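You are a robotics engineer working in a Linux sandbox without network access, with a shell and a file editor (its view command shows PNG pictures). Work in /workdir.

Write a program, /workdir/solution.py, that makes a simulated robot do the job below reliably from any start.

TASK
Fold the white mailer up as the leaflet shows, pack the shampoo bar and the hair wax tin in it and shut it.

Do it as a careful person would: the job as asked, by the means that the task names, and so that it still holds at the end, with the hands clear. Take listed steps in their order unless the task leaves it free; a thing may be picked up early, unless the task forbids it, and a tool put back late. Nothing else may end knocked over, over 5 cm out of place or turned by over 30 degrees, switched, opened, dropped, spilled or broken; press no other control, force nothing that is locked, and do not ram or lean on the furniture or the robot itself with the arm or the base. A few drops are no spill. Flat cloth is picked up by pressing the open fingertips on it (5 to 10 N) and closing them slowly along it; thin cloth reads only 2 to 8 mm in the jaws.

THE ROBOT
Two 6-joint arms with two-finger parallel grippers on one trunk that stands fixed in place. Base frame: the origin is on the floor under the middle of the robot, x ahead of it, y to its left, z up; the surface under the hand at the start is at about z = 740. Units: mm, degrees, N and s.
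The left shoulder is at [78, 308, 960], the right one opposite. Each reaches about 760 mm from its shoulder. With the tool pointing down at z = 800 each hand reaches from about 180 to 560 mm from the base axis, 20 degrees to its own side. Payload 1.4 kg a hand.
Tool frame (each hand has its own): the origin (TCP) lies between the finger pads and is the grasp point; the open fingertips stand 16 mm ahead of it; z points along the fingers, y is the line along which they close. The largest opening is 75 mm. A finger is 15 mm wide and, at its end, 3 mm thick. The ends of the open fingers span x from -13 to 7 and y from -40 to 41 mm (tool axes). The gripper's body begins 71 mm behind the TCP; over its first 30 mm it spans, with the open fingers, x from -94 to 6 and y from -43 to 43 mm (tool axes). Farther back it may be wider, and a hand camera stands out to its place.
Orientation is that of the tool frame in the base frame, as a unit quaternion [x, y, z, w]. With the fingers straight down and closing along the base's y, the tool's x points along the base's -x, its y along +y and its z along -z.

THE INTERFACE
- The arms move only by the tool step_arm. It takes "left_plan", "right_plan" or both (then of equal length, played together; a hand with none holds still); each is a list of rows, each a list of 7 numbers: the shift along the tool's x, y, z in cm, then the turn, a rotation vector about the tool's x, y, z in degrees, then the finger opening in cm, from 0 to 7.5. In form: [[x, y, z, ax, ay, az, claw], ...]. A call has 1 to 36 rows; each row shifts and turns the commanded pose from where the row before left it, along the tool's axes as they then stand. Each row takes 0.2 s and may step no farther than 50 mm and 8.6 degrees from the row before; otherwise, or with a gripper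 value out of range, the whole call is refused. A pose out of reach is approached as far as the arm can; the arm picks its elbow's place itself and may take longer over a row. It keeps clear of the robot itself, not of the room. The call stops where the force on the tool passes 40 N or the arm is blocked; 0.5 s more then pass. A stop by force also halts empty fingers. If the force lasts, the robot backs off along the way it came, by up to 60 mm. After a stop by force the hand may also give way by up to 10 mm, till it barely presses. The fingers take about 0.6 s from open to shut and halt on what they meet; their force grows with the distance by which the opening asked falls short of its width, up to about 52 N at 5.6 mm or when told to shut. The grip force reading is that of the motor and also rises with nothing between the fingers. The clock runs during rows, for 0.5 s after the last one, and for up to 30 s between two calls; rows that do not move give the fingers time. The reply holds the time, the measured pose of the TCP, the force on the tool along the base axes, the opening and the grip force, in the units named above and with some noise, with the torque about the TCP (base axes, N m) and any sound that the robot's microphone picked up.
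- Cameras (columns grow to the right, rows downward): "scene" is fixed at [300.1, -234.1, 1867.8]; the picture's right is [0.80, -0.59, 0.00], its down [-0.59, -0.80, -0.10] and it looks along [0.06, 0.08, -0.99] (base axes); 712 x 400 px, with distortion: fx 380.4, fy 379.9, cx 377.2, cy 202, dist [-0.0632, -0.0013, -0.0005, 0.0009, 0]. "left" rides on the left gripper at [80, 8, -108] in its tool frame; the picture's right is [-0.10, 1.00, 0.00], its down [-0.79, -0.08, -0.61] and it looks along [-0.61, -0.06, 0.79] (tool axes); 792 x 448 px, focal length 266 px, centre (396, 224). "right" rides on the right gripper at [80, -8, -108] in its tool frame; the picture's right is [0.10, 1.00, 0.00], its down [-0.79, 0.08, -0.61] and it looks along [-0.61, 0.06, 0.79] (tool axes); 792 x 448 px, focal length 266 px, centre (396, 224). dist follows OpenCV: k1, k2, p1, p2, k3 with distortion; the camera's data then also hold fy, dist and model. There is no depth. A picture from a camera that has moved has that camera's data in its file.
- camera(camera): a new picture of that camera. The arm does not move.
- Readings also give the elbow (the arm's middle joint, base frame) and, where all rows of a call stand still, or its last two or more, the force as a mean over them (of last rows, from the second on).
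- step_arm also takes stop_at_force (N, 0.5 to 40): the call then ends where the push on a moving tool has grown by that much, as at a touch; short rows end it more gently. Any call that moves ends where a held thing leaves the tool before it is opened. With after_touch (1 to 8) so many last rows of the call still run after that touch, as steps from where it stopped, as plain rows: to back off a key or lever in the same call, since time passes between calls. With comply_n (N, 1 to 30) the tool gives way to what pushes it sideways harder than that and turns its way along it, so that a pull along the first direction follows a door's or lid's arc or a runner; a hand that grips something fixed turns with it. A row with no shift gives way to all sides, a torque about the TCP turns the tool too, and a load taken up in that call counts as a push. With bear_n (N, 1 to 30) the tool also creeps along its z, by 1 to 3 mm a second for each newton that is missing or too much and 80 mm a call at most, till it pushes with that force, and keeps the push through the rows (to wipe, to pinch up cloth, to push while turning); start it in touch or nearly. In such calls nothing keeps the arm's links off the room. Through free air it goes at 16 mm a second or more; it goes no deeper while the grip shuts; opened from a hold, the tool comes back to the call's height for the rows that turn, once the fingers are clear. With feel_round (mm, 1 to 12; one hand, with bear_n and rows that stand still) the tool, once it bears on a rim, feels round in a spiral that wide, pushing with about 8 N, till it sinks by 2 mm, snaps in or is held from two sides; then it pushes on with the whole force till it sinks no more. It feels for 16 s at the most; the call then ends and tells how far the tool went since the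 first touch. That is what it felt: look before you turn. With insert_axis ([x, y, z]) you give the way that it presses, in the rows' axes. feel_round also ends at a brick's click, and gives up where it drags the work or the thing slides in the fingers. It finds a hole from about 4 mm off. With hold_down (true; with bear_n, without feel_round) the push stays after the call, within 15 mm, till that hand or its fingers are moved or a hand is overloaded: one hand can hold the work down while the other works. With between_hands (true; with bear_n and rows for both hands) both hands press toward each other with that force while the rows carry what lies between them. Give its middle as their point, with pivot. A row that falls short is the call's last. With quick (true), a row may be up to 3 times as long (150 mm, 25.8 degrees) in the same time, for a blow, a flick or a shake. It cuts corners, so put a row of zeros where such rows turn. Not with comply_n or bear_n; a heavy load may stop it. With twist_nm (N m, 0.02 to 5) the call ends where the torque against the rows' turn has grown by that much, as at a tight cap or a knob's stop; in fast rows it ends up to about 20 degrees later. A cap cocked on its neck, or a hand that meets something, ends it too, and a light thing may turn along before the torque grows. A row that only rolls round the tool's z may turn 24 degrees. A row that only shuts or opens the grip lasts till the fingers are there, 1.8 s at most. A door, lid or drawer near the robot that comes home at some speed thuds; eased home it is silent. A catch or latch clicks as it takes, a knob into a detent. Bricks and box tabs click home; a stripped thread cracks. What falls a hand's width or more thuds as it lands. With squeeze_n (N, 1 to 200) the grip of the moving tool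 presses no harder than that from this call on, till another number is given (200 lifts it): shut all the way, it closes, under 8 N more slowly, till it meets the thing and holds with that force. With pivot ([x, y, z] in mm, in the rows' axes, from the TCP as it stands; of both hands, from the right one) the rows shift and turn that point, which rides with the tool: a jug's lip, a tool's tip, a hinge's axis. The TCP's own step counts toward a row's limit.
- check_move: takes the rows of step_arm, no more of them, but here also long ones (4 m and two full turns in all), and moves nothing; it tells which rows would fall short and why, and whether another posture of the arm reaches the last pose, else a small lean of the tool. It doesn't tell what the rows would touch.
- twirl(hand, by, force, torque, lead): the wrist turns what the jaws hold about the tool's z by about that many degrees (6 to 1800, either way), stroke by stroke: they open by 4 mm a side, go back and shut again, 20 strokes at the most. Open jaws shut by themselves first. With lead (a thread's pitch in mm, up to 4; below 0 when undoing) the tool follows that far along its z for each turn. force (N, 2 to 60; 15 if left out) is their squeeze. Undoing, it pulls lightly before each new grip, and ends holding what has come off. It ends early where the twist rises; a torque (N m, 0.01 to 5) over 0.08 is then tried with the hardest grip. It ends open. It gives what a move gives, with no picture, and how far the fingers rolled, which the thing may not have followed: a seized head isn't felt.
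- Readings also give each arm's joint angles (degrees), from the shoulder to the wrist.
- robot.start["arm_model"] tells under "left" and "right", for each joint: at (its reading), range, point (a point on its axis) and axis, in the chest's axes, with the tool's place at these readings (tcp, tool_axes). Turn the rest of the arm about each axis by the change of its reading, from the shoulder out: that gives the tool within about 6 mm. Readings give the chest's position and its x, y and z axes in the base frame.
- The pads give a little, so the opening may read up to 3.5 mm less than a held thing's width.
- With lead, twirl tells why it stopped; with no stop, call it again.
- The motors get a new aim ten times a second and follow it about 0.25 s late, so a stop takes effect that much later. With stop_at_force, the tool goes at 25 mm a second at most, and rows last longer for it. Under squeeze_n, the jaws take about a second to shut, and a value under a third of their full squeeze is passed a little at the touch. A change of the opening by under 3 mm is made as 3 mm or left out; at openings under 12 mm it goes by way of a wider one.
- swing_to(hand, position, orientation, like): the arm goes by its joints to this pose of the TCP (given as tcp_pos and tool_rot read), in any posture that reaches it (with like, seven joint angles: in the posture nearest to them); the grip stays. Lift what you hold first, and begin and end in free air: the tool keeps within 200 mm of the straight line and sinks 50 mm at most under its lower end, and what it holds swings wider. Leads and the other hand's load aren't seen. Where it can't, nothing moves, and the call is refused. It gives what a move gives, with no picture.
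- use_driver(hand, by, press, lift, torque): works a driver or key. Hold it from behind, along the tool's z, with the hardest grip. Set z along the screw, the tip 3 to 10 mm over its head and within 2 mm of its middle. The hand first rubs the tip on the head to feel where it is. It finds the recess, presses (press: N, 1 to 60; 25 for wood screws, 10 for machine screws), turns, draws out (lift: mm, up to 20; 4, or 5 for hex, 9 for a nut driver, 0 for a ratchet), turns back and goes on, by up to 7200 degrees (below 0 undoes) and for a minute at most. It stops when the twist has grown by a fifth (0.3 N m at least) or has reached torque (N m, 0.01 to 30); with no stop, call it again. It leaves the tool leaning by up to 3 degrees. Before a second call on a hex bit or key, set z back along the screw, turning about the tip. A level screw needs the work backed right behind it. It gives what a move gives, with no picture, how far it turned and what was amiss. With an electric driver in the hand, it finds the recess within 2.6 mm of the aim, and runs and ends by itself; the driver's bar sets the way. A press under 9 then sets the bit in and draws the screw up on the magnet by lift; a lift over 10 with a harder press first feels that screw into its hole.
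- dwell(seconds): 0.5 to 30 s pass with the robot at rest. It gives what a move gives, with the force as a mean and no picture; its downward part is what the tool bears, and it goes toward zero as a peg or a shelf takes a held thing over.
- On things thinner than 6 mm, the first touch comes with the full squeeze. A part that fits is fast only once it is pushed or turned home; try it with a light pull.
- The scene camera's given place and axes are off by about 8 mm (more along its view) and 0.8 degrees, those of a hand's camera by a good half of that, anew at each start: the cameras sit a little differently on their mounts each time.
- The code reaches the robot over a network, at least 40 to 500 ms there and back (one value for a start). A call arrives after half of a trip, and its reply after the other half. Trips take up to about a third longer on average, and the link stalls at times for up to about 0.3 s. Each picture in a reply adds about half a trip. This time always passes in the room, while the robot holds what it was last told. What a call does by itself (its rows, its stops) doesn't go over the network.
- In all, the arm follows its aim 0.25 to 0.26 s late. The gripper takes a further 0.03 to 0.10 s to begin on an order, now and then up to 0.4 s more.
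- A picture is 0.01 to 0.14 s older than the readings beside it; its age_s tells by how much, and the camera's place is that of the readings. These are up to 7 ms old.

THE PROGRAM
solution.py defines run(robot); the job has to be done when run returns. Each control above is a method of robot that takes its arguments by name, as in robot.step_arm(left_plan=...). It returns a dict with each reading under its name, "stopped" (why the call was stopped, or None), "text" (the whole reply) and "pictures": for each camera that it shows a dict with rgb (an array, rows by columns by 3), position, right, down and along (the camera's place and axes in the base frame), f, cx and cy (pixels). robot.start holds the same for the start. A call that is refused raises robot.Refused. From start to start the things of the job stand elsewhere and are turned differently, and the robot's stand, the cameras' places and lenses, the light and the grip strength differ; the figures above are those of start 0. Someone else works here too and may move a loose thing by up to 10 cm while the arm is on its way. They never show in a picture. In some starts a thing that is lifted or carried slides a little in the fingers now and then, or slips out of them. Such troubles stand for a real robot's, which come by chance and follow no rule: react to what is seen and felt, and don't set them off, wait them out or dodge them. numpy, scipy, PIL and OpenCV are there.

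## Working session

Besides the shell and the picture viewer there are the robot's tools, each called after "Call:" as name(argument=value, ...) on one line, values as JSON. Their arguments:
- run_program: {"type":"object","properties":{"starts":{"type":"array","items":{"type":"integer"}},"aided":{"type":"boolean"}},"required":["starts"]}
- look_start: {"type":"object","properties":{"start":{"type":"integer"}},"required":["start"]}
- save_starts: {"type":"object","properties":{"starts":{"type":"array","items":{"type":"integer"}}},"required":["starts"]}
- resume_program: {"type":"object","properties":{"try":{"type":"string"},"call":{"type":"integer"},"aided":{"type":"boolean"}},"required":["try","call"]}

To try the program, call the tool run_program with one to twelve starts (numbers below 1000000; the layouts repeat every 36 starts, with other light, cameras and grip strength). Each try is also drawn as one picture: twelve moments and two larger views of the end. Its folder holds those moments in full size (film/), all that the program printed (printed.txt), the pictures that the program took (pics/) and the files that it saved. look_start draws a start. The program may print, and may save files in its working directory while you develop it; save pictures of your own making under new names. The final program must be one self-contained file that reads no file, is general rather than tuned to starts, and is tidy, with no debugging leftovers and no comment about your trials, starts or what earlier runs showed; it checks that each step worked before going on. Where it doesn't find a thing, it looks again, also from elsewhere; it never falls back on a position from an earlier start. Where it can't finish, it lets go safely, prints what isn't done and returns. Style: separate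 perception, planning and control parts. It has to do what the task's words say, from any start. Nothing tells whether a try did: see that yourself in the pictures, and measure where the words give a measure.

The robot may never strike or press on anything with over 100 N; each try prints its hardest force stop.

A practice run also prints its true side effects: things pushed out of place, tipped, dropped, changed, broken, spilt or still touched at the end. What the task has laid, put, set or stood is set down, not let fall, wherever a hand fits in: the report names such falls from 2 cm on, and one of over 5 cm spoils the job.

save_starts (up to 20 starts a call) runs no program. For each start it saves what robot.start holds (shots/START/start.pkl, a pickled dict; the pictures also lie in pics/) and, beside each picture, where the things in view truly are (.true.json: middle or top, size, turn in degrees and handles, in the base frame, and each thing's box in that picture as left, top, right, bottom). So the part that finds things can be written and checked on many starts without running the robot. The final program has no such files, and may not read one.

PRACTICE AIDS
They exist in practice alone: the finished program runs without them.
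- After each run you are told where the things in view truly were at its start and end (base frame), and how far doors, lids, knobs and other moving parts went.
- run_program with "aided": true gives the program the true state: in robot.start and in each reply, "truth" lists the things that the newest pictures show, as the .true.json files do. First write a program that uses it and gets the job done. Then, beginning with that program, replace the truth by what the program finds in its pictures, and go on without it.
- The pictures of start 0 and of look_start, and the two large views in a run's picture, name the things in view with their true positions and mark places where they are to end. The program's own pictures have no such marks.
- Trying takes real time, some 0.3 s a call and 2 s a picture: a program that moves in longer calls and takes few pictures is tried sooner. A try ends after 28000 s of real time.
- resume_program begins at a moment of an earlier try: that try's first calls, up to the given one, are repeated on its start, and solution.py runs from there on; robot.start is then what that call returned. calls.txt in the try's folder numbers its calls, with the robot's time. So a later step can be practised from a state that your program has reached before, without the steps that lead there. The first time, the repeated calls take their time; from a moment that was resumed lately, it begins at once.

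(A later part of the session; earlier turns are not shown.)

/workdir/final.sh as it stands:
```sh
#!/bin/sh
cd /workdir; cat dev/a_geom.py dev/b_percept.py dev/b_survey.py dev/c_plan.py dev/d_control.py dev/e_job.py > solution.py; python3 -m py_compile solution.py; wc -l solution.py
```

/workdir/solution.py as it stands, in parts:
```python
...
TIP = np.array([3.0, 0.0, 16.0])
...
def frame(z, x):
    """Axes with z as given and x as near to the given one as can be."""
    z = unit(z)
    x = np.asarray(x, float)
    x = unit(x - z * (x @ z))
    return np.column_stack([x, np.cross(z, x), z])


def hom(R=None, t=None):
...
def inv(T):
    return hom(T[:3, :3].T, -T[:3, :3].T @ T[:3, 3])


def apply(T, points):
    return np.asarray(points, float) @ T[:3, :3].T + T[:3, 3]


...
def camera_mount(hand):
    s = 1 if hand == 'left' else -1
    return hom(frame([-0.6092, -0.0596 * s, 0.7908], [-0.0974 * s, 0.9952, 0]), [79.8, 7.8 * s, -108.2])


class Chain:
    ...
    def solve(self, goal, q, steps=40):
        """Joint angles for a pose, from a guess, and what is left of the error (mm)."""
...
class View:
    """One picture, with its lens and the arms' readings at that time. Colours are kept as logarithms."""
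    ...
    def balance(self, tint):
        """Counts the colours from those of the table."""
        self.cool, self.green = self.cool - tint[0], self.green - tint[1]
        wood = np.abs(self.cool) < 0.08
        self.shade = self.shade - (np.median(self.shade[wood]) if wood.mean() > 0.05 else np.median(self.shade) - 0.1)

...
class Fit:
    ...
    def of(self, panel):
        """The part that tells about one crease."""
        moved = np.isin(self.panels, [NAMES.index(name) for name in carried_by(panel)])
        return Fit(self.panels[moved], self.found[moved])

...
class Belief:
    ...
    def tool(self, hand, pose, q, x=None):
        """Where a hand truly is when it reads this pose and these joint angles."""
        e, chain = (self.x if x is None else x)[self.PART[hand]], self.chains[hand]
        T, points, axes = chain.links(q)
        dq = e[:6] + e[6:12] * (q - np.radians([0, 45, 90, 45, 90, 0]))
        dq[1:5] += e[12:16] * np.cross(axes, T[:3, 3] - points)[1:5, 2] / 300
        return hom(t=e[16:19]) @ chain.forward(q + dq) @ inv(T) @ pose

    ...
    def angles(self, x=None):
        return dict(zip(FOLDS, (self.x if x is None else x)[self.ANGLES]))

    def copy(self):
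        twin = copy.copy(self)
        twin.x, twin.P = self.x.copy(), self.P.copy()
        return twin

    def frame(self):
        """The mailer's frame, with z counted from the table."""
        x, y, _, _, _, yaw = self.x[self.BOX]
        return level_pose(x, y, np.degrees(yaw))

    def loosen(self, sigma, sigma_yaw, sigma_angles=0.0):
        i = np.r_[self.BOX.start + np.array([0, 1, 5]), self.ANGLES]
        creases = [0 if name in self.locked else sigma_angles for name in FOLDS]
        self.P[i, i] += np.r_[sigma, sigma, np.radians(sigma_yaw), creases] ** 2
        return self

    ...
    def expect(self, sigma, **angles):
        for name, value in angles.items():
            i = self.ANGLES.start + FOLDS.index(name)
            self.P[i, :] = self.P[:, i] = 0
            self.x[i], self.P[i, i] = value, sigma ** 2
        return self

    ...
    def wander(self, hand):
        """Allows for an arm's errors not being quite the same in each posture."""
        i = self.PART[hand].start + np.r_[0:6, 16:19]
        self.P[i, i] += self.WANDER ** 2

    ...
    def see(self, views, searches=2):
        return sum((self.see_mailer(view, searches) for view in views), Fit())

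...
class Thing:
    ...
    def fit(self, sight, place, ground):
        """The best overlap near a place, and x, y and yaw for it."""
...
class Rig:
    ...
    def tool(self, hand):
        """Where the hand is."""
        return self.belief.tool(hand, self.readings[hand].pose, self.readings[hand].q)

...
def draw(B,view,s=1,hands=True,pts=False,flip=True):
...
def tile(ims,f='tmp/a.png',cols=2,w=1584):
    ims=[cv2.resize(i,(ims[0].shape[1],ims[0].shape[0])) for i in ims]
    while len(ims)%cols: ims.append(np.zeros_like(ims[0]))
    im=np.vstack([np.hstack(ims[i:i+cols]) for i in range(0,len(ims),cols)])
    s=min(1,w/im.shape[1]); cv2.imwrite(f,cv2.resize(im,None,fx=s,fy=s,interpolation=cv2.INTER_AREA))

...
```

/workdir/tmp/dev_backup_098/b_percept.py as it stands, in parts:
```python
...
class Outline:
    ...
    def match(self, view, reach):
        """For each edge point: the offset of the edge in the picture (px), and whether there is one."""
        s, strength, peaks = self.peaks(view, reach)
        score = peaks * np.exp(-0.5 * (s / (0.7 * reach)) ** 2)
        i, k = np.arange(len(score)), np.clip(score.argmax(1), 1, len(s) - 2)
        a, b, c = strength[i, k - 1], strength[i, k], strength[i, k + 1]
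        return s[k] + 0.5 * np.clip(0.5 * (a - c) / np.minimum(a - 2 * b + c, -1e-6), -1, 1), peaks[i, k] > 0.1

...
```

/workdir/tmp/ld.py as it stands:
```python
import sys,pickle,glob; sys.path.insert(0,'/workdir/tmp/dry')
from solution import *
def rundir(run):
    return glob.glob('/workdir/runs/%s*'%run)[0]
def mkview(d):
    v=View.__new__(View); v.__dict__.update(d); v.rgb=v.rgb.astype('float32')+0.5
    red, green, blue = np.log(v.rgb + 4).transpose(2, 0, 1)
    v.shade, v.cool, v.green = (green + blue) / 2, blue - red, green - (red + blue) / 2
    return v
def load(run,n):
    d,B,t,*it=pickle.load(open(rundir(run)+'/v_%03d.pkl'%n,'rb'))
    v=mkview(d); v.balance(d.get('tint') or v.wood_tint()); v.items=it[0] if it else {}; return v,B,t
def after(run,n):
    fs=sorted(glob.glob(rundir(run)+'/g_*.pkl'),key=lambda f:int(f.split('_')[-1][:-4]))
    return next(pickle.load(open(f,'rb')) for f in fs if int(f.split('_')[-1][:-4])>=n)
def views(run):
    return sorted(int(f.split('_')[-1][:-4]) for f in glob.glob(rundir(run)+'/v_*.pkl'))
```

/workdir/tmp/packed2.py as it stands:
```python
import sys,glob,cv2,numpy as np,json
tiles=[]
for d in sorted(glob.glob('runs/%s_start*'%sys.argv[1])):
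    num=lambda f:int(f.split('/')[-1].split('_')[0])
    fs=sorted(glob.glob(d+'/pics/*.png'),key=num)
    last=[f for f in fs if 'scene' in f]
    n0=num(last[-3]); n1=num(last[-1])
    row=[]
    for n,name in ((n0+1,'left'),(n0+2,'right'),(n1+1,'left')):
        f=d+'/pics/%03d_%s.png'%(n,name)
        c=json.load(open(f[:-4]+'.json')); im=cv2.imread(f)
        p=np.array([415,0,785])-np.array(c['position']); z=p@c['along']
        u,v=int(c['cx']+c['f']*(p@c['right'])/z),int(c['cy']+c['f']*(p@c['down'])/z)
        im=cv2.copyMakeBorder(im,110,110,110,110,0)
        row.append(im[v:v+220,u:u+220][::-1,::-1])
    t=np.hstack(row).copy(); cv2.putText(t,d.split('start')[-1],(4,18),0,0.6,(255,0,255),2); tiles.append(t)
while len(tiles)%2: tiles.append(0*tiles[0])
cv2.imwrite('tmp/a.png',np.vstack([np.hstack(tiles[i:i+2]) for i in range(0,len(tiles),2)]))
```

```bash
cd /workdir && sed -n '/^259 t419/,$p' runs/099_start203/log.txt | cut -c1-210 | head -60
```

```text
259 t419 nudge_back:1840 l[-100 68 98] d[0 -1 1] F[0 -5 0] w0 | back=86
260 t421 nudge_back:1841 l[-171 46 98] d[-1 1 0] F[-3 9 -2] w0 | 
  G 261-262 nudge_back:1842 ls 0.89/491 0.2s B[416 1 -90] err[9.0 -7.3 -0.8]  | 
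263 t423 raise_side:1874 l[-239 -15 28] d[-1 0 -0] F[-0 3 -1] w0 | 
  G 264-264 raise_side:1874 l 0.79/219 0.1s B[415 1 -90] err[8.5 -7.1 -0.7]  | 
265 t424 raise_side:1874 l[-238 -16 27] d[-0 -1 -1] F[-1 3 -2] w0 | 
266 t428 raise_side:1876 r[49 -53 42] d[-1 1 1] F[-3 6 -2] w3 | box[406 5 754 -89 6] outerR=3
267 t429 get_under:1684 l[-240 -15 34] d[-0 -0 1] F[1 -0 -2] w0 | 
268 t430 get_under:1685 l[-223 -15 8] d[0 -0 0] F[-0 0 0] w0 | 
269 t432 get_under:1686 l[-195 -13 2] d[-1 2 1] F[-4 6 -3] w0 | 
270 t436 raise_side:1878 r[52 -55 32] d[7 -2 -1] F[2 -0 23] w3 | box[406 0 742 -90 0] outerL=4
  G 271-271 raise_side:1880 l 0.79/217 0.1s B[413 -7 -90] err[7.3 -7.3 -0.1]  | 
272 t442 raise_side:1883 l[-78 -15 114] d[2 0 3] F[-1 2 0] w0 | innerL=7 topL=7 outerL=88
273 t446 roll_over:1908 l[-66 -1 59] d[2 -1 1] F[-6 0 3] w62 | topL=46 innerL=13
274 t450 roll_over:1909 l[-70 -0 31] d[4 -0 0] F[-6 -2 1] w21 | topL=98 innerL=60
275 t454 lock_wall:1918 l[-80 2 34] d[-5 2 1] F[1 0 -1] w13 | topL=75 innerL=97
276 t457 lock_wall:1918 l[-84 3 36] d[-6 3 3] F[5 2 0] w9 | box[410 4 744 -89 2] topL=68 innerL=112
277 t459 draw_down:1935 l[-88 4 35] d[-8 4 3] F[-1 -2 2] w9 | topL=72 innerL=108
278 t461 draw_down:1936 l[-90 2 33] d[-10 2 1] F[1 -3 15] w9 | 
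279 t464 draw_down:1935 l[-88 4 34] d[-8 4 2] F[1 -1 3] w9 | 
280 t468 draw_down:1936 l[-94 -3 28] d[-14 -3 -4] F[1 -2 22] w9 | 
281 t473 draw_down:1934 l[-93 2 31] d[-11 2 -1] F[0 -2 1] w20 | box[409 7 743 -88 1] innerL=100 topL=80
282 t475 draw_down:1935 l[-92 2 32] d[-11 2 -0] F[2 1 2] w15 | box[409 9 743 -88 1]
   ** 283 heard: click
283 t479 draw_down:1936 l[-98 -17 3] d[-17 -17 -29] F[4 3 14] w15 | box[406 11 743 -86 1]
284 t484 release:1419 l[-103 -7 19] d[-21 -7 -13] F[1 -2 -2] w30 | box[405 14 745 -87 3]
285 t486 release:1420 l[-93 -37 120] d[-19 -1 -6] F[-1 0 -2] w30 | back=89
286 t488 press_wall:1943 l[-108 5 65] d[-28 -3 -7] F[-1 -2 0] w0 | box[406 12 745 -88 2]
  G 287-287 press_wall:1943 l 0.48/163 0.1s B[413 -7 -90] err[7.3 -19.3 -2.1] topL=90/80 innerL=90/99 | 
288 t489 press_wall:1943 l[-108 5 65] d[-28 -3 -7] F[-2 -3 0] w0 | 
289 t490 press_wall:1943 l[-106 7 67] d[-26 -1 -5] F[-1 -0 2] w0 | 
290 t491 press_wall:1943 l[-106 7 67] d[-26 -1 -5] F[-1 -1 1] w0 | 
291 t492 press_wall:1943 l[-106 7 67] d[-26 -1 -5] F[-1 0 1] w0 | 
292 t496 press_wall:1944 l[-150 -62 0] d[-71 -70 -64] F[1 2 12] w0 | box[406 10 745 -88 2]
293 t501 let_go:1413 l[-105 7 72] d[-26 -1 -4] F[1 4 -2] w0 | 
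294 t503 let_go:1414 l[-130 -30 114] d[-20 -3 -2] F[2 2 -0] w0 | 
295 t507 release:1419 r[4 -16 92] d[-33 35 59] F[-1 1 -1] w30 | box[484 43 794 -88 80]
296 t509 release:1420 r[38 -24 172] d[-20 27 59] F[-0 -1 -1] w30 | 
297 t512 fold_side:1965 l[-358 -97 197] d[-11 -13 17] F[1 -1 -0] w74 r[345 -92 188] d[12 -10 8] F[-1 -1 0] w75 | 
  G 298-300 fold_side:1972 slr FAILED 8.6s B[413 -7 -90] err[-70.7 -50.3 -2.1]  | 
#### TROUBLE 300 Trouble('the mailer does not look as it should')
301 t522 withdraw:1366 l[-358 -97 200] d[0 0 3] F[0 3 1] w74 | 
302 t523 withdraw:1366 l[-358 -97 200] d[0 0 3] F[-1 1 -1] w74 | 
303 t524 withdraw:1366 l[-357 -98 230] d[1 -1 3] F[-0 -1 -1] w74 | 
304 t525 withdraw:1369 l[-347 -83 182] d[-0 1 2] F[1 -1 2] w74 | lid=9
305 t526 withdraw:1366 r[346 -93 188] d[0 -1 0] F[0 0 -0] w75 | 
306 t527 withdraw:1366 r[346 -93 188] d[0 -1 0] F[-1 1 0] w75 | 
307 t528 withdraw:1366 r[346 -93 218] d[1 -1 -0] F[0 1 -1] w75 | 
308 t529 withdraw:1369 r[335 -83 180] d[2 -0 0] F[0 1 1] w75 | 
  G 309-311 attempt:2144 slr FAILED 25.9s B[413 -7 -90] err[-70.7 -50.3 -2.1] outerL=112/90 | 
#### TROUBLE 311 Trouble('the mailer does not look as it should')
EXIT
```

```bash
cd /workdir && python3 - <<'EOF'
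import re
T=open('runs/099_start203/texts.txt').read()
parts=re.split(r'\n(?=\d+ (?:step_arm|camera|dwell) )',T)
for p in parts:
    n=int(p.split()[0])
    if n in (228,266,270) or 272<=n<=297:
        L=p.split('\n')
        g=lambda k: next((l.split(':',1)[1].strip() for l in L if l.strip().startswith(k)),'')
        other=[l for l in L[1:] if l.strip() and not re.match(r'\s*(t:|left_|right_|chest|left joints|right joints)',l)]
        print(L[0][:60],'| L',g('left_tcp_pos'),g('left_joint'),g('left_force'),'| R',g('right_tcp_pos'),g('right_force'),[o[:200] for o in other] if 'camera' not in L[0] else '')
EOF
```

```text
228 step_arm {'right_plan': 17}  | L [322.7, 344.0, 937.5] [-6.3, 9.3, 0.0, 104.4, 67.1, 90.5, -17.5] [-2.0, -0.3, -1.0] | R [353.8, -46.5, 786.6] [-3.2, -1.5, 21.3] []
266 step_arm {'right_plan': 16}  | L [394.4, 257.0, 781.4] [-13.8, 55.4, 0.0, 90.7, 56.3, 37.4, -22.4] [1.3, 0.9, -1.6] | R [355.3, -50.4, 796.2] [5.5, 3.4, -2.3] []
270 step_arm {'right_plan': 16}  | L [397.7, 214.4, 754.2] [-7.7, 56.5, 0.0, 95.7, 41.6, 35.6, -12.0] [1.4, 2.6, -0.3] | R [352.8, -51.7, 786.6] [0.0, -1.9, 23.1] []
272 step_arm {'left_plan': 24}  | L [389.8, 90.8, 855.9] [20.7, 11.5, 0.0, 138.9, -16.1, 72.0, 41.5] [1.7, 0.7, 0.0] | R [352.4, -51.8, 786.3] [0.7, -2.4, 22.6] []
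273 step_arm {'left_plan': 15}  | L [405.0, 80.1, 796.4] [16.1, 35.6, 0.0, 141.4, -51.6, 58.9, 52.2] [0.3, 6.0, 3.0] | R [352.5, -51.9, 786.3] [-0.3, -2.4, 22.9] []
274 step_arm {'left_plan': 20}  | L [402.3, 79.2, 778.5] [33.9, 28.5, 0.0, 123.2, -2.4, 101.0, 33.4] [-2.2, 6.0, 0.9] | R [352.4, -52.0, 785.9] [-1.5, -1.4, 22.6] []
275 step_arm {'left_plan': 14, 'squeeze_n': 18}  | L [404.0, 87.6, 781.8] [34.4, 28.2, 0.0, 122.0, 0.6, 104.8, 33.1] [0.2, -1.1, -0.9] | R [354.8, -49.0, 788.8] [-0.8, 0.0, 1.7] []
276 step_arm {'left_plan': 13, 'squeeze_n': 18}  | L [404.6, 92.0, 783.5] [34.6, 27.8, 0.0, 122.1, 1.0, 106.2, 31.4] [2.1, -4.9, 0.4] | R [358.2, -46.6, 790.9] [-0.4, 0.3, 2.2] []
277 step_arm {'left_plan': 4, 'squeeze_n': 7}  | L [405.4, 94.7, 783.8] [35.9, 29.6, 0.0, 117.9, 7.2, 110.4, 31.9] [-1.9, 0.6, 2.1] | R [358.2, -45.2, 791.1] [-0.1, 0.0, 0.2] []
278 step_arm {'left_plan': 10}  | L [403.4, 96.7, 782.4] [36.0, 29.7, 0.0, 118.1, 7.7, 110.9, 32.1] [-3.5, -0.8, 14.6] | R [358.3, -45.2, 791.0] [0.0, 1.3, 0.7] []
279 step_arm {'left_plan': 11, 'squeeze_n': 13}  | L [405.8, 94.3, 783.2] [36.0, 29.7, 0.0, 118.0, 7.0, 110.8, 32.3] [-0.8, -0.5, 3.1] | R [358.2, -45.2, 790.9] [-0.1, 0.4, 0.7] []
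280 step_arm {'left_plan': 17}  | L [399.0, 100.6, 776.9] [36.0, 30.2, 0.0, 118.7, 7.6, 111.0, 32.2] [-2.5, -1.3, 22.4] | R [358.5, -45.2, 790.7] [1.5, 0.8, 0.2] []
281 step_arm {'left_plan': 21}  | L [404.0, 98.1, 781.5] [37.5, 32.3, 0.0, 113.4, 15.6, 117.5, 46.0] [-1.9, -0.2, 1.1] | R [358.4, -44.7, 790.9] [-0.6, 1.0, 0.0] []
282 step_arm {'left_plan': 5, 'squeeze_n': 10}  | L [403.9, 97.7, 781.7] [37.6, 32.3, 0.0, 113.4, 15.5, 117.7, 46.0] [0.5, -1.9, 1.5] | R [358.8, -43.9, 790.9] [0.7, 0.4, 1.0] []
283 step_arm {'left_plan': 19}  | L [385.4, 104.4, 754.4] [37.0, 35.1, 0.0, 115.3, 14.6, 114.5, 46.9] [3.3, -3.7, 13.5] | R [357.3, -43.4, 789.8] [0.9, 0.8, -1.1] ['heard: click']
284 step_arm {'left_plan': 21}  | L [394.7, 108.0, 769.9] [37.2, 33.5, 0.0, 114.2, 16.5, 117.7, 46.1] [-1.6, -1.4, -2.5] | R [356.3, -41.4, 790.3] [0.1, 0.6, -0.1] []
285 step_arm {'left_plan': 7, 'squeeze_n': 30}  | L [365.8, 98.1, 871.2] [42.3, 19.0, 0.0, 109.1, 38.8, 121.2, 51.7] [0.4, 1.1, -1.5] | R [356.1, -42.2, 790.0] [-0.4, 0.6, 0.8] []
286 step_arm {'left_plan': 8, 'squeeze_n': 30}  | L [407.7, 117.5, 811.4] [21.2, 20.5, 0.0, 128.4, -2.4, 82.9, 33.5] [-2.0, 0.7, 0.4] | R [356.1, -43.1, 789.8] [0.1, 0.8, 0.4] []
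287 camera {'camera': 'left'}  | L    | R   
288 step_arm {'left_plan': 2, 'squeeze_n': 30}  | L [407.7, 117.5, 811.4] [21.2, 20.5, 0.0, 128.4, -2.4, 82.9, 33.5] [-3.1, 1.7, 0.0] | R [356.1, -43.2, 789.7] [-0.3, 0.3, 0.4] []
289 step_arm {'left_plan': 2, 'squeeze_n': 30}  | L [409.4, 115.8, 813.1] [21.1, 20.5, 0.0, 128.4, -3.0, 82.3, 33.5] [-0.1, 0.6, 1.8] | R [356.1, -43.2, 789.7] [-0.3, 1.2, 0.7] []
290 step_arm {'left_plan': 2, 'squeeze_n': 30}  | L [409.4, 115.8, 813.1] [21.1, 20.5, 0.0, 128.4, -3.0, 82.3, 33.5] [-1.3, 1.1, 0.9] | R [356.1, -43.3, 789.7] [-0.1, 1.4, 0.0] []
291 step_arm {'left_plan': 2, 'squeeze_n': 30}  | L [409.5, 115.8, 813.1] [21.1, 20.5, 0.0, 128.4, -3.0, 82.3, 33.5] [0.1, 0.7, 0.9] | R [356.1, -43.3, 789.7] [-0.4, 1.0, 0.8] []
292 step_arm {'left_plan': 18}  | L [340.9, 159.0, 751.0] [20.5, 26.1, 0.0, 132.8, 4.6, 86.4, 32.4] [1.7, -1.4, 12.1] | R [356.0, -44.0, 789.8] [-0.1, 0.1, 0.4] []
293 step_arm {'left_plan': 20}  | L [410.2, 115.1, 817.7] [21.2, 19.9, 0.0, 127.7, -1.6, 82.4, 33.5] [3.7, -1.3, -2.0] | R [356.0, -44.3, 789.8] [-0.1, 1.1, 0.9] []
294 step_arm {'left_plan': 5, 'squeeze_n': 30}  | L [372.8, 139.9, 860.2] [19.4, 5.0, 0.0, 134.4, 6.7, 81.6, 31.9] [1.8, -1.7, -0.2] | R [356.0, -44.4, 789.8] [-0.1, 1.5, 0.1] []
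295 step_arm {'right_plan': 18}  | L [372.7, 140.0, 860.2] [19.4, 5.0, 0.0, 134.4, 6.7, 81.6, 31.9] [2.6, -1.6, -1.3] | R [388.1, -14.4, 845.0] [1.2, 0.8, -1.0] []
296 step_arm {'right_plan': 6, 'squeeze_n': 30}  | L [372.7, 140.0, 860.1] [19.4, 5.0, 0.0, 134.4, 6.7, 81.6, 31.9] [1.1, -0.5, -0.8] | R [379.1, -48.4, 925.2] [-1.2, 0.3, -1.0] []
297 step_arm {'left_plan': 12, 'right_plan': 12, 'squeeze_n' | L [307.9, 354.8, 954.2] [-6.5, 7.0, 0.0, 103.7, 71.1, 95.1, -15.2] [-0.8, -0.7, -0.3] | R [316.4, -344.0, 943.7] [-0.5, 0.9, 0.1] []
```

View /workdir/runs/099_start203/film.png

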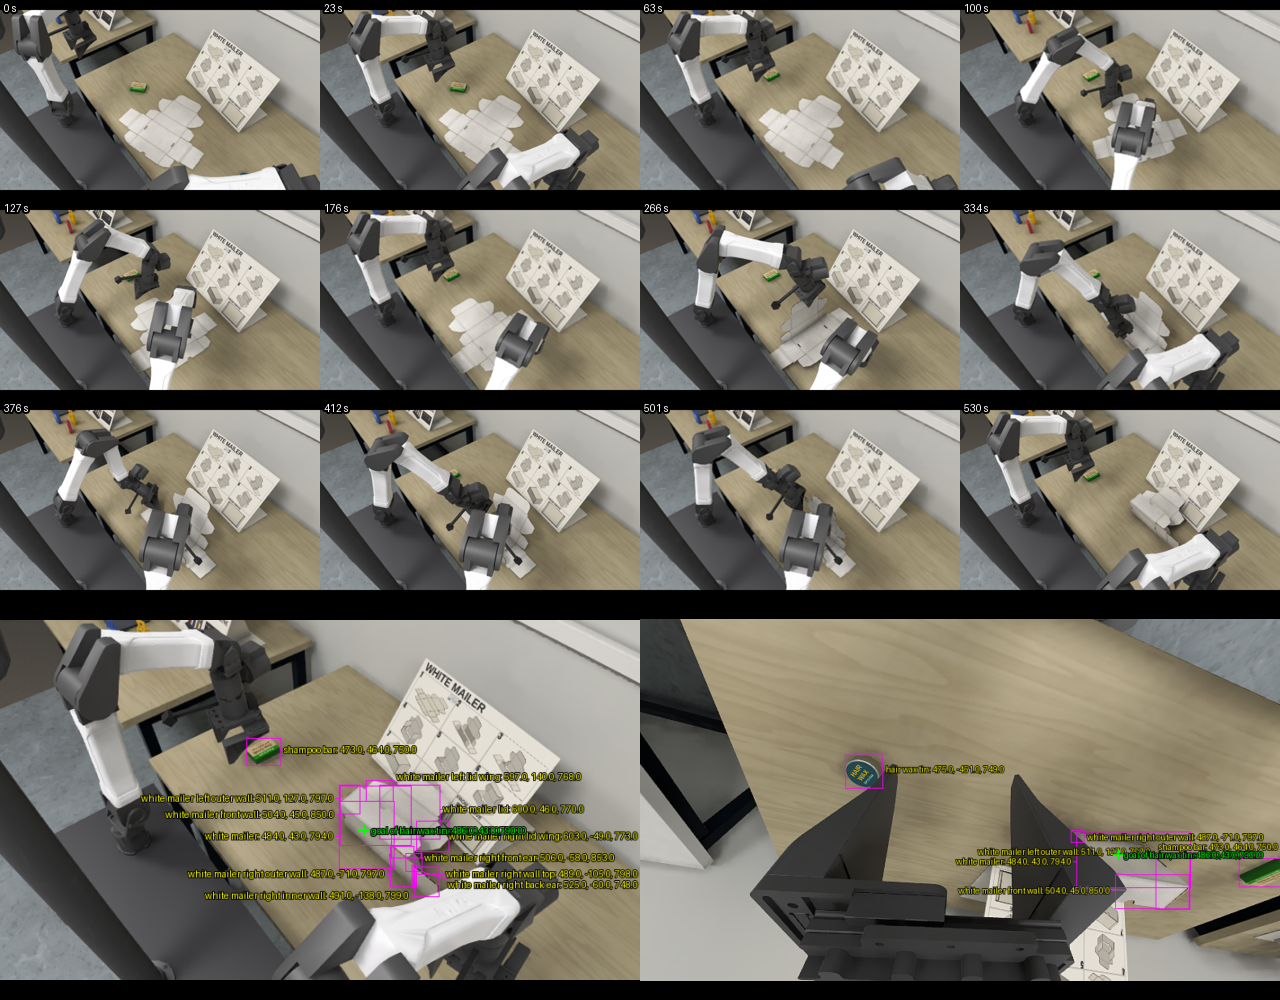

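```bash
cd /workdir && python3 - <<'EOF'
import re
T=open('runs/099_start203/texts.txt').read()
parts=re.split(r'\n(?=\d+ (?:step_arm|camera|dwell) )',T)
for p in parts:
    n=int(p.split()[0])
    if n in (274,275,276): print(p)
EOF
echo; cat runs/0[6-9]*/texts.txt | grep -v "^ t:\|^t:\|^left_\|^right_\|^chest\|^[0-9]* \(step_arm\|camera\|dwell\)" | sed 's/-\?[0-9.]\+/N/g' | cut -c1-220 | sort | uniq -c | sort -rn | head -40
```

```text
274 step_arm {'left_plan': 20} 
 t: 450.1
left_tcp_pos: [402.3, 79.2, 778.5]
left_tool_rot: [-0.021, 0.96, -0.069, 0.271]
left_force: [-2.2, 6.0, 0.9]
left_wrist_torque: [0.02, -0.07, 0.01]
left_gripper_width: 21.1
left_grasp_force: 4.1
left_joint angles: [33.9, 28.5, 0.0, 123.2, -2.4, 101.0, 33.4]
left_elbow: [180.9, 219.1, 1191.9]
right_tcp_pos: [352.4, -52.0, 785.9]
right_tool_rot: [-0.685, 0.689, 0.181, 0.152]
right_force: [-1.5, -1.4, 22.6]
right_wrist_torque: [0.28, -0.17, 0.02]
right_gripper_width: 3.0
right_grasp_force: 31.4
right_joint angles: [35.1, 30.6, 0.0, 113.0, 21.8, 66.6, -51.5]
right_elbow: [186.0, -211.0, 1187.0]
left joints allow a turn about the tool's z of: [160.0, -80.0]
chest position: [-0.2, 0.0, 960.1]
chest axes: [[1.0, 0.0, 0.0003], [0.0, 1.0, -0.0001], [-0.0003, 0.0001, 1.0]]
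275 step_arm {'left_plan': 14, 'squeeze_n': 18} 
 t: 454.0
left_tcp_pos: [404.0, 87.6, 781.8]
left_tool_rot: [-0.021, 0.96, -0.035, 0.278]
left_force: [0.2, -1.1, -0.9]
left_wrist_torque: [-0.08, -0.11, -0.06]
left_gripper_width: 12.9
left_grasp_force: 14.4
left_joint angles: [34.4, 28.2, 0.0, 122.0, 0.6, 104.8, 33.1]
left_elbow: [178.9, 218.0, 1193.0]
right_tcp_pos: [354.8, -49.0, 788.8]
right_tool_rot: [-0.685, 0.687, 0.186, 0.159]
right_force: [-0.8, 0.0, 1.7]
right_wrist_torque: [0.03, 0.03, 0.04]
right_gripper_width: 2.6
right_grasp_force: 29.7
right_joint angles: [35.0, 30.4, 0.0, 112.9, 21.3, 66.0, -51.4]
right_elbow: [186.1, -211.9, 1188.0]
left joints allow a turn about the tool's z of: [160.0, -80.0]
chest position: [0.0, -0.1, 960.1]
chest axes: [[1.0, 0.0, 0.0], [0.0, 1.0, 0.0], [0.0, 0.0, 1.0]]
276 step_arm {'left_plan': 13, 'squeeze_n': 18} 
 t: 457.3
left_tcp_pos: [404.6, 92.0, 783.5]
left_tool_rot: [-0.008, 0.959, -0.021, 0.282]
left_force: [2.1, -4.9, 0.4]
left_wrist_torque: [0.71, 0.23, 0.08]
left_gripper_width: 9.2
left_grasp_force: 35.3
left_joint angles: [34.6, 27.8, 0.0, 122.1, 1.0, 106.2, 31.4]
left_elbow: [178.2, 219.0, 1194.0]
right_tcp_pos: [358.2, -46.6, 790.9]
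right_tool_rot: [0.689, -0.681, -0.182, -0.167]
right_force: [-0.4, 0.3, 2.2]
right_wrist_torque: [-0.21, -0.12, 0.09]
right_gripper_width: 2.6
right_grasp_force: 30.5
right_joint angles: [35.2, 30.2, 0.0, 112.7, 20.8, 66.2, -52.0]
right_elbow: [184.9, -211.9, 1187.8]
left joints allow a turn about the tool's z of: [160.0, -80.0]
chest position: [-0.1, -0.1, 960.1]
chest axes: [[1.0, 0.0, 0.0001], [0.0, 1.0, 0.0001], [-0.0001, -0.0001, 1.0]]

  13315 left joints allow a turn about the tool's z of: [N, N]
  11678 right joints allow a turn about the tool's z of: [N, N]
  10016  taken
   1529 stops so far: N, the hardest at N N
    112 heard: click
     62 stopped in row N (left hand): the held thing left the tool; the commanded pose is now the measured one
     39 stops so far: N
     33 the left forearm leant on something, up to N N
     26 stopped in row N (right hand): the held thing left the tool; the commanded pose is now the measured one
     17 left hand out of reach, approached as far as the arm can: row N (row N: the arm would meet the other arm; short by N mm and N degrees)
      9 the right forearm leant on something, up to N N
      7 left hand out of reach, approached as far as the arm can: row N (row N: the arm would meet the robot's body; short by N mm and N degrees)
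      5 left hand out of reach, approached as far as the arm can: row N (row N: joint N at its end (N is at the shoulder); short by N mm and N degrees)
      4 stopped in row N (left hand): the force on the tool passed its limit at N N (the readings are from after the stop); the commanded pose is now the measured one
      4 stopped in row N (left hand): the arm was blocked; the commanded pose is now the measured one
      4 right hand out of reach, approached as far as the arm can: row N (row N: the arm would meet the robot's body; short by N mm and N degrees)
      3 stopped in row N (left hand): the arm was blocked (hand on something outside); the commanded pose is now the measured one
      2 stopped in row N (right hand): the force on the tool passed its limit at N N (the readings are from after the stop); the commanded pose is now the measured one
      2 right hand out of reach, approached as far as the arm can: row N (row N: joint N at its end (N is at the shoulder); short by N mm and N degrees)
```

```bash
cd /workdir && cat > tmp/silent.py <<'EOF'
import re,glob,numpy as np
def calls(f):
    T=open(f).read()
    for p in re.split(r'\n(?=\d+ (?:step_arm|camera|dwell) )',T):
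        L=p.split('\n'); d={'n':int(L[0].split()[0]),'head':L[0],'text':p}
        for l in L[1:]:
            m=re.match(r'\s*(\w+(?: angles)?): (\[.*\]|[-\d.]+)$',l)
            if m: d[m[1]]=np.array(eval(m[2]))
        yield d
if __name__=='__main__':
  tot=0
  for f in sorted(glob.glob('runs/0[4-9]*/texts.txt')):
    last=None
    try: C=list(calls(f))
    except Exception as e: continue
    for d in C:
        if 'left_force' not in d: continue
        if last is not None:
            for h in ('left','right'):
                if h+'_plan' not in d['head'] and last[h+'_force'][2]>14:
                    tot+=1
                    if d[h+'_force'][2]<7 and 'stopped' not in d['text']:
                        print(f,d['head'],h,last[h+'_force'],d[h+'_force'],'moved',np.round(d[h+'_tcp_pos']-last[h+'_tcp_pos'],1),'dt %.1f'%(d['t']-last['t']),[l for l in d['text'].split('\n') if 'reach' in l or 'leant' in l])
        last=d
  print(tot)
EOF
python3 tmp/silent.py; ls runs/099_start203/pics | grep png | sed -n '52,70p' | paste -sd' '
```

```text
runs/099_start203/texts.txt 275 step_arm {'left_plan': 14, 'squeeze_n': 18}  right [-1.5 -1.4 22.6] [-0.8  0.   1.7] moved [2.4 3.  2.9] dt 3.9 []
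12292
135_left.png 137_left.png 141_right.png 143_right.png 145_right.png 149_right.png 157_left.png 166_left.png 169_left.png 187_left.png 188_scene.png 192_scene.png 193_left.png 194_right.png 198_right.png 209_right.png 210_scene.png 212_left.png 213_scene.png
```

```bash
cd /workdir && cp solution.py tmp/dry/solution.py && cat > tmp/re203.py <<'EOF'
exec(open('/workdir/tmp/ld.py').read())
import json,copy
from PIL import Image
ref={c:load('099_start203',n)[0] for c,n in (('scene',220),('left',221),('right',222))}
_,B,_=load('099_start203',220)
def pic(n):
    f=glob.glob('/workdir/runs/098_start203/pics/%03d_*.png'%n)[0]; d=json.load(open(f[:-4]+'.json')); d['rgb']=np.array(Image.open(f).convert('RGB')); return f.split('_')[-1][:-4],d
def reading(n,q0=None):
    h,d=pic(n); r=copy.copy(ref[h].readings[h]); r.pose=hom(frame(d['along'],d['right']),d['position'])@inv(camera_mount(h))
    r.q,_=B.chains[h].solve(r.pose,r.q if q0 is None else q0,100); return r
def view(n,R):
    h,d=pic(n); v=View(h,d,R); t=pickle.load(open(rundir('099_start203')+'/v_%03d.pkl'%{'scene':220,'left':221,'right':222}[h],'rb'))[0]['tint']; v.balance(t); return v
def tell(tag,fit,B): print(tag,'%.2f/%d'%(fit.found.mean(),len(fit.found)),B.x[B.BOX][:2],np.degrees(B.x[B.BOX][5]),{k:round(a) for k,a in B.angles().items() if k in('front','back','lid','frontearR','frontearL','backearL')},'front %.2f/%d'%(fit.of('front').found.mean(),len(fit.of('front').found)))
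R={'left':reading(246),'right':reading(247)}
B.loosen(8,3,3).expect(6,front=80)
tell('parked',B.see([view(n,R) for n in (245,246,247)],3),B)
v224,B224,t=load('099_start203',224)
R2={'left':R['left'],'right':reading(249,v224.readings['right'].q)}; R2['right'].opening=30
v=view(249,R2); ims=[draw(B,v)]
B.wander('right'); B.loosen(1.5,.75,1); tell('approach',B.see([v]),B); ims.append(draw(B,v,pts=True))
ims.append(draw(B224,v224)); B2=after('099_start203',224)[0]; ims.append(draw(B2,v224,pts=True)); print(t, B224.angles()['front'],B2.angles()['front'])
print('tip 098',apply(inv(B.frame())@B.tool('right',R2['right'].pose,R2['right'].q),TIP))
tile(ims)
EOF
python3 tmp/re203.py
```

```text
parked 0.92/528 [415.9  -3.6] -89.81138419391722 {'front': 80, 'back': 81, 'lid': 5, 'frontearR': 0, 'backearL': -9, 'frontearL': 0} front 0.62/56
approach 0.81/154 [416.3  -3. ] -89.7449409821107 {'front': 79, 'back': 81, 'lid': 5, 'frontearR': -2, 'backearL': -9, 'frontearL': 0} front 0.96/45
((409.0, 6.0, 741.0, -90.0, 0), {'frontearR': -1.1, 'front': 80.3, 'outerR': 0.6, 'topR': 0.0, 'wingR': 0.0, 'backearR': -10.0, 'back': 79.9, 'innerR': -0.0, 'lid': 6.7, 'frontearL': -1.1, 'tuck': -0.9, 'outerL': 0.0}) 78.03667926666587 78.1087072500739
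tip 098 [ 63.4 -80.4  61.4]
```

View /workdir/tmp/a.png

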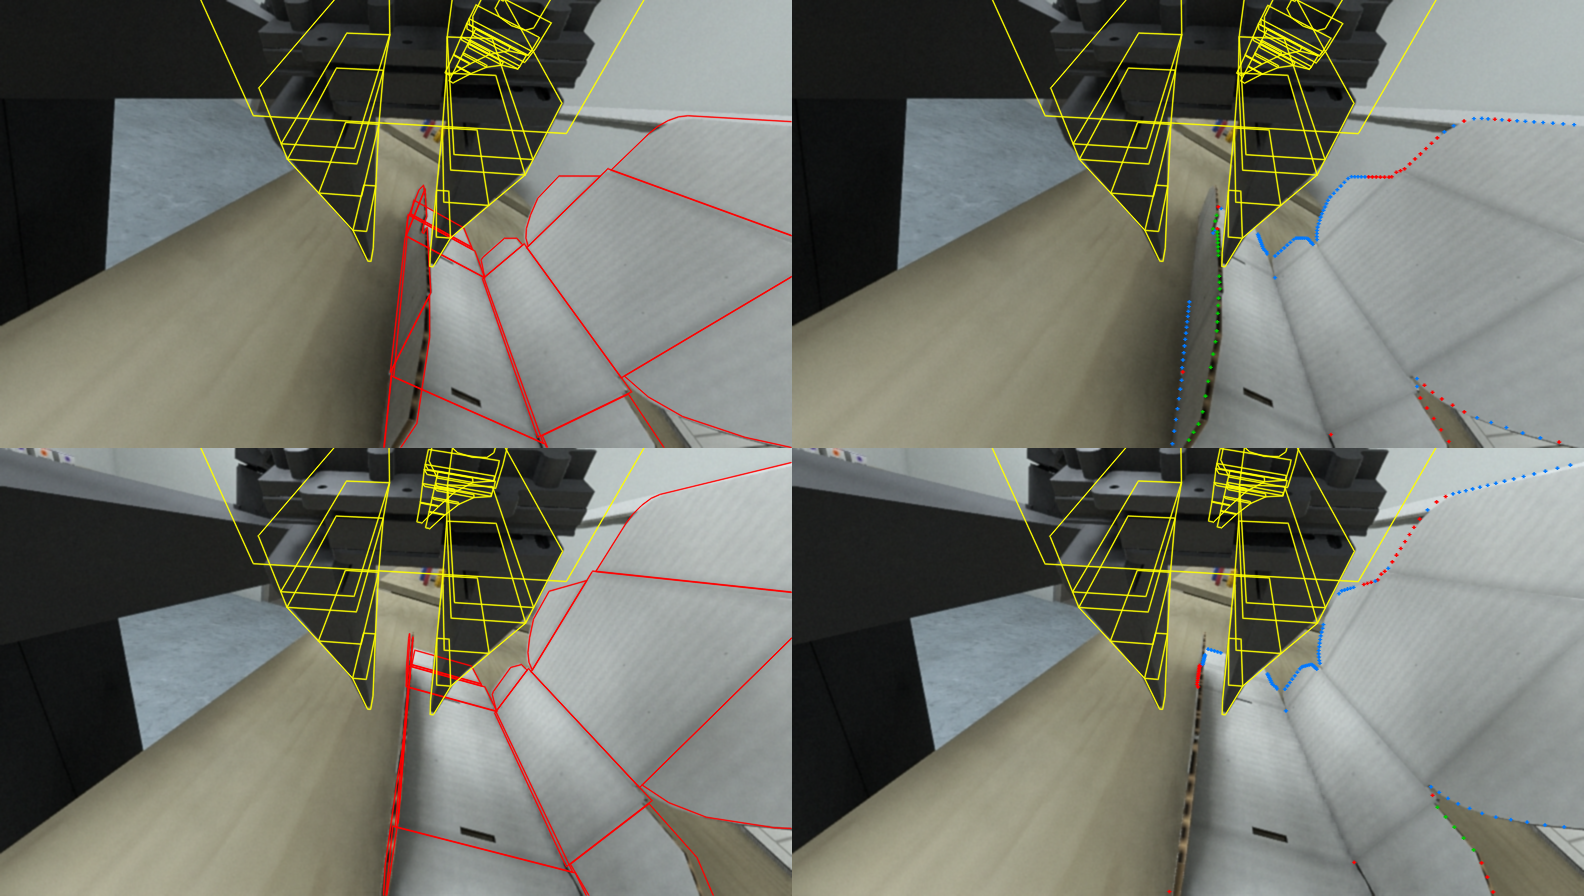

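```bash
cd /workdir && ./final.sh && md5sum solution.py tmp/final_098.py && wc -l solution.py dev/*.py && python3 tmp/packed2.py 098
```

```text
2161 solution.py
83e88a717a49f4b85f970769239e221c  solution.py
83e88a717a49f4b85f970769239e221c  tmp/final_098.py
  2161 solution.py
   274 dev/a_geom.py
   441 dev/b_percept.py
   159 dev/b_survey.py
   240 dev/c_plan.py
   352 dev/d_control.py
    32 dev/dbg.py
    88 dev/dry.py
     0 dev/e0.py
    22 dev/e1.py
     7 dev/e10.py
    33 dev/e11.py
    19 dev/e12.py
    28 dev/e2.py
    27 dev/e3.py
    15 dev/e4.py
     7 dev/e5.py
    16 dev/e6.py
     5 dev/e7.py
    16 dev/e8.py
     5 dev/e9.py
   695 dev/e_job.py
    56 dev/fit0.py
     1 dev/head.py
    47 dev/kin.py
    43 dev/lib0.py
    22 dev/mo.py
   123 dev/model.py
    18 dev/mont.py
    63 dev/srch.py
     2 dev/tail.py
    18 dev/viz.py
    99 dev/y_dev.py
    91 dev/z_dev.py
  5225 total
```

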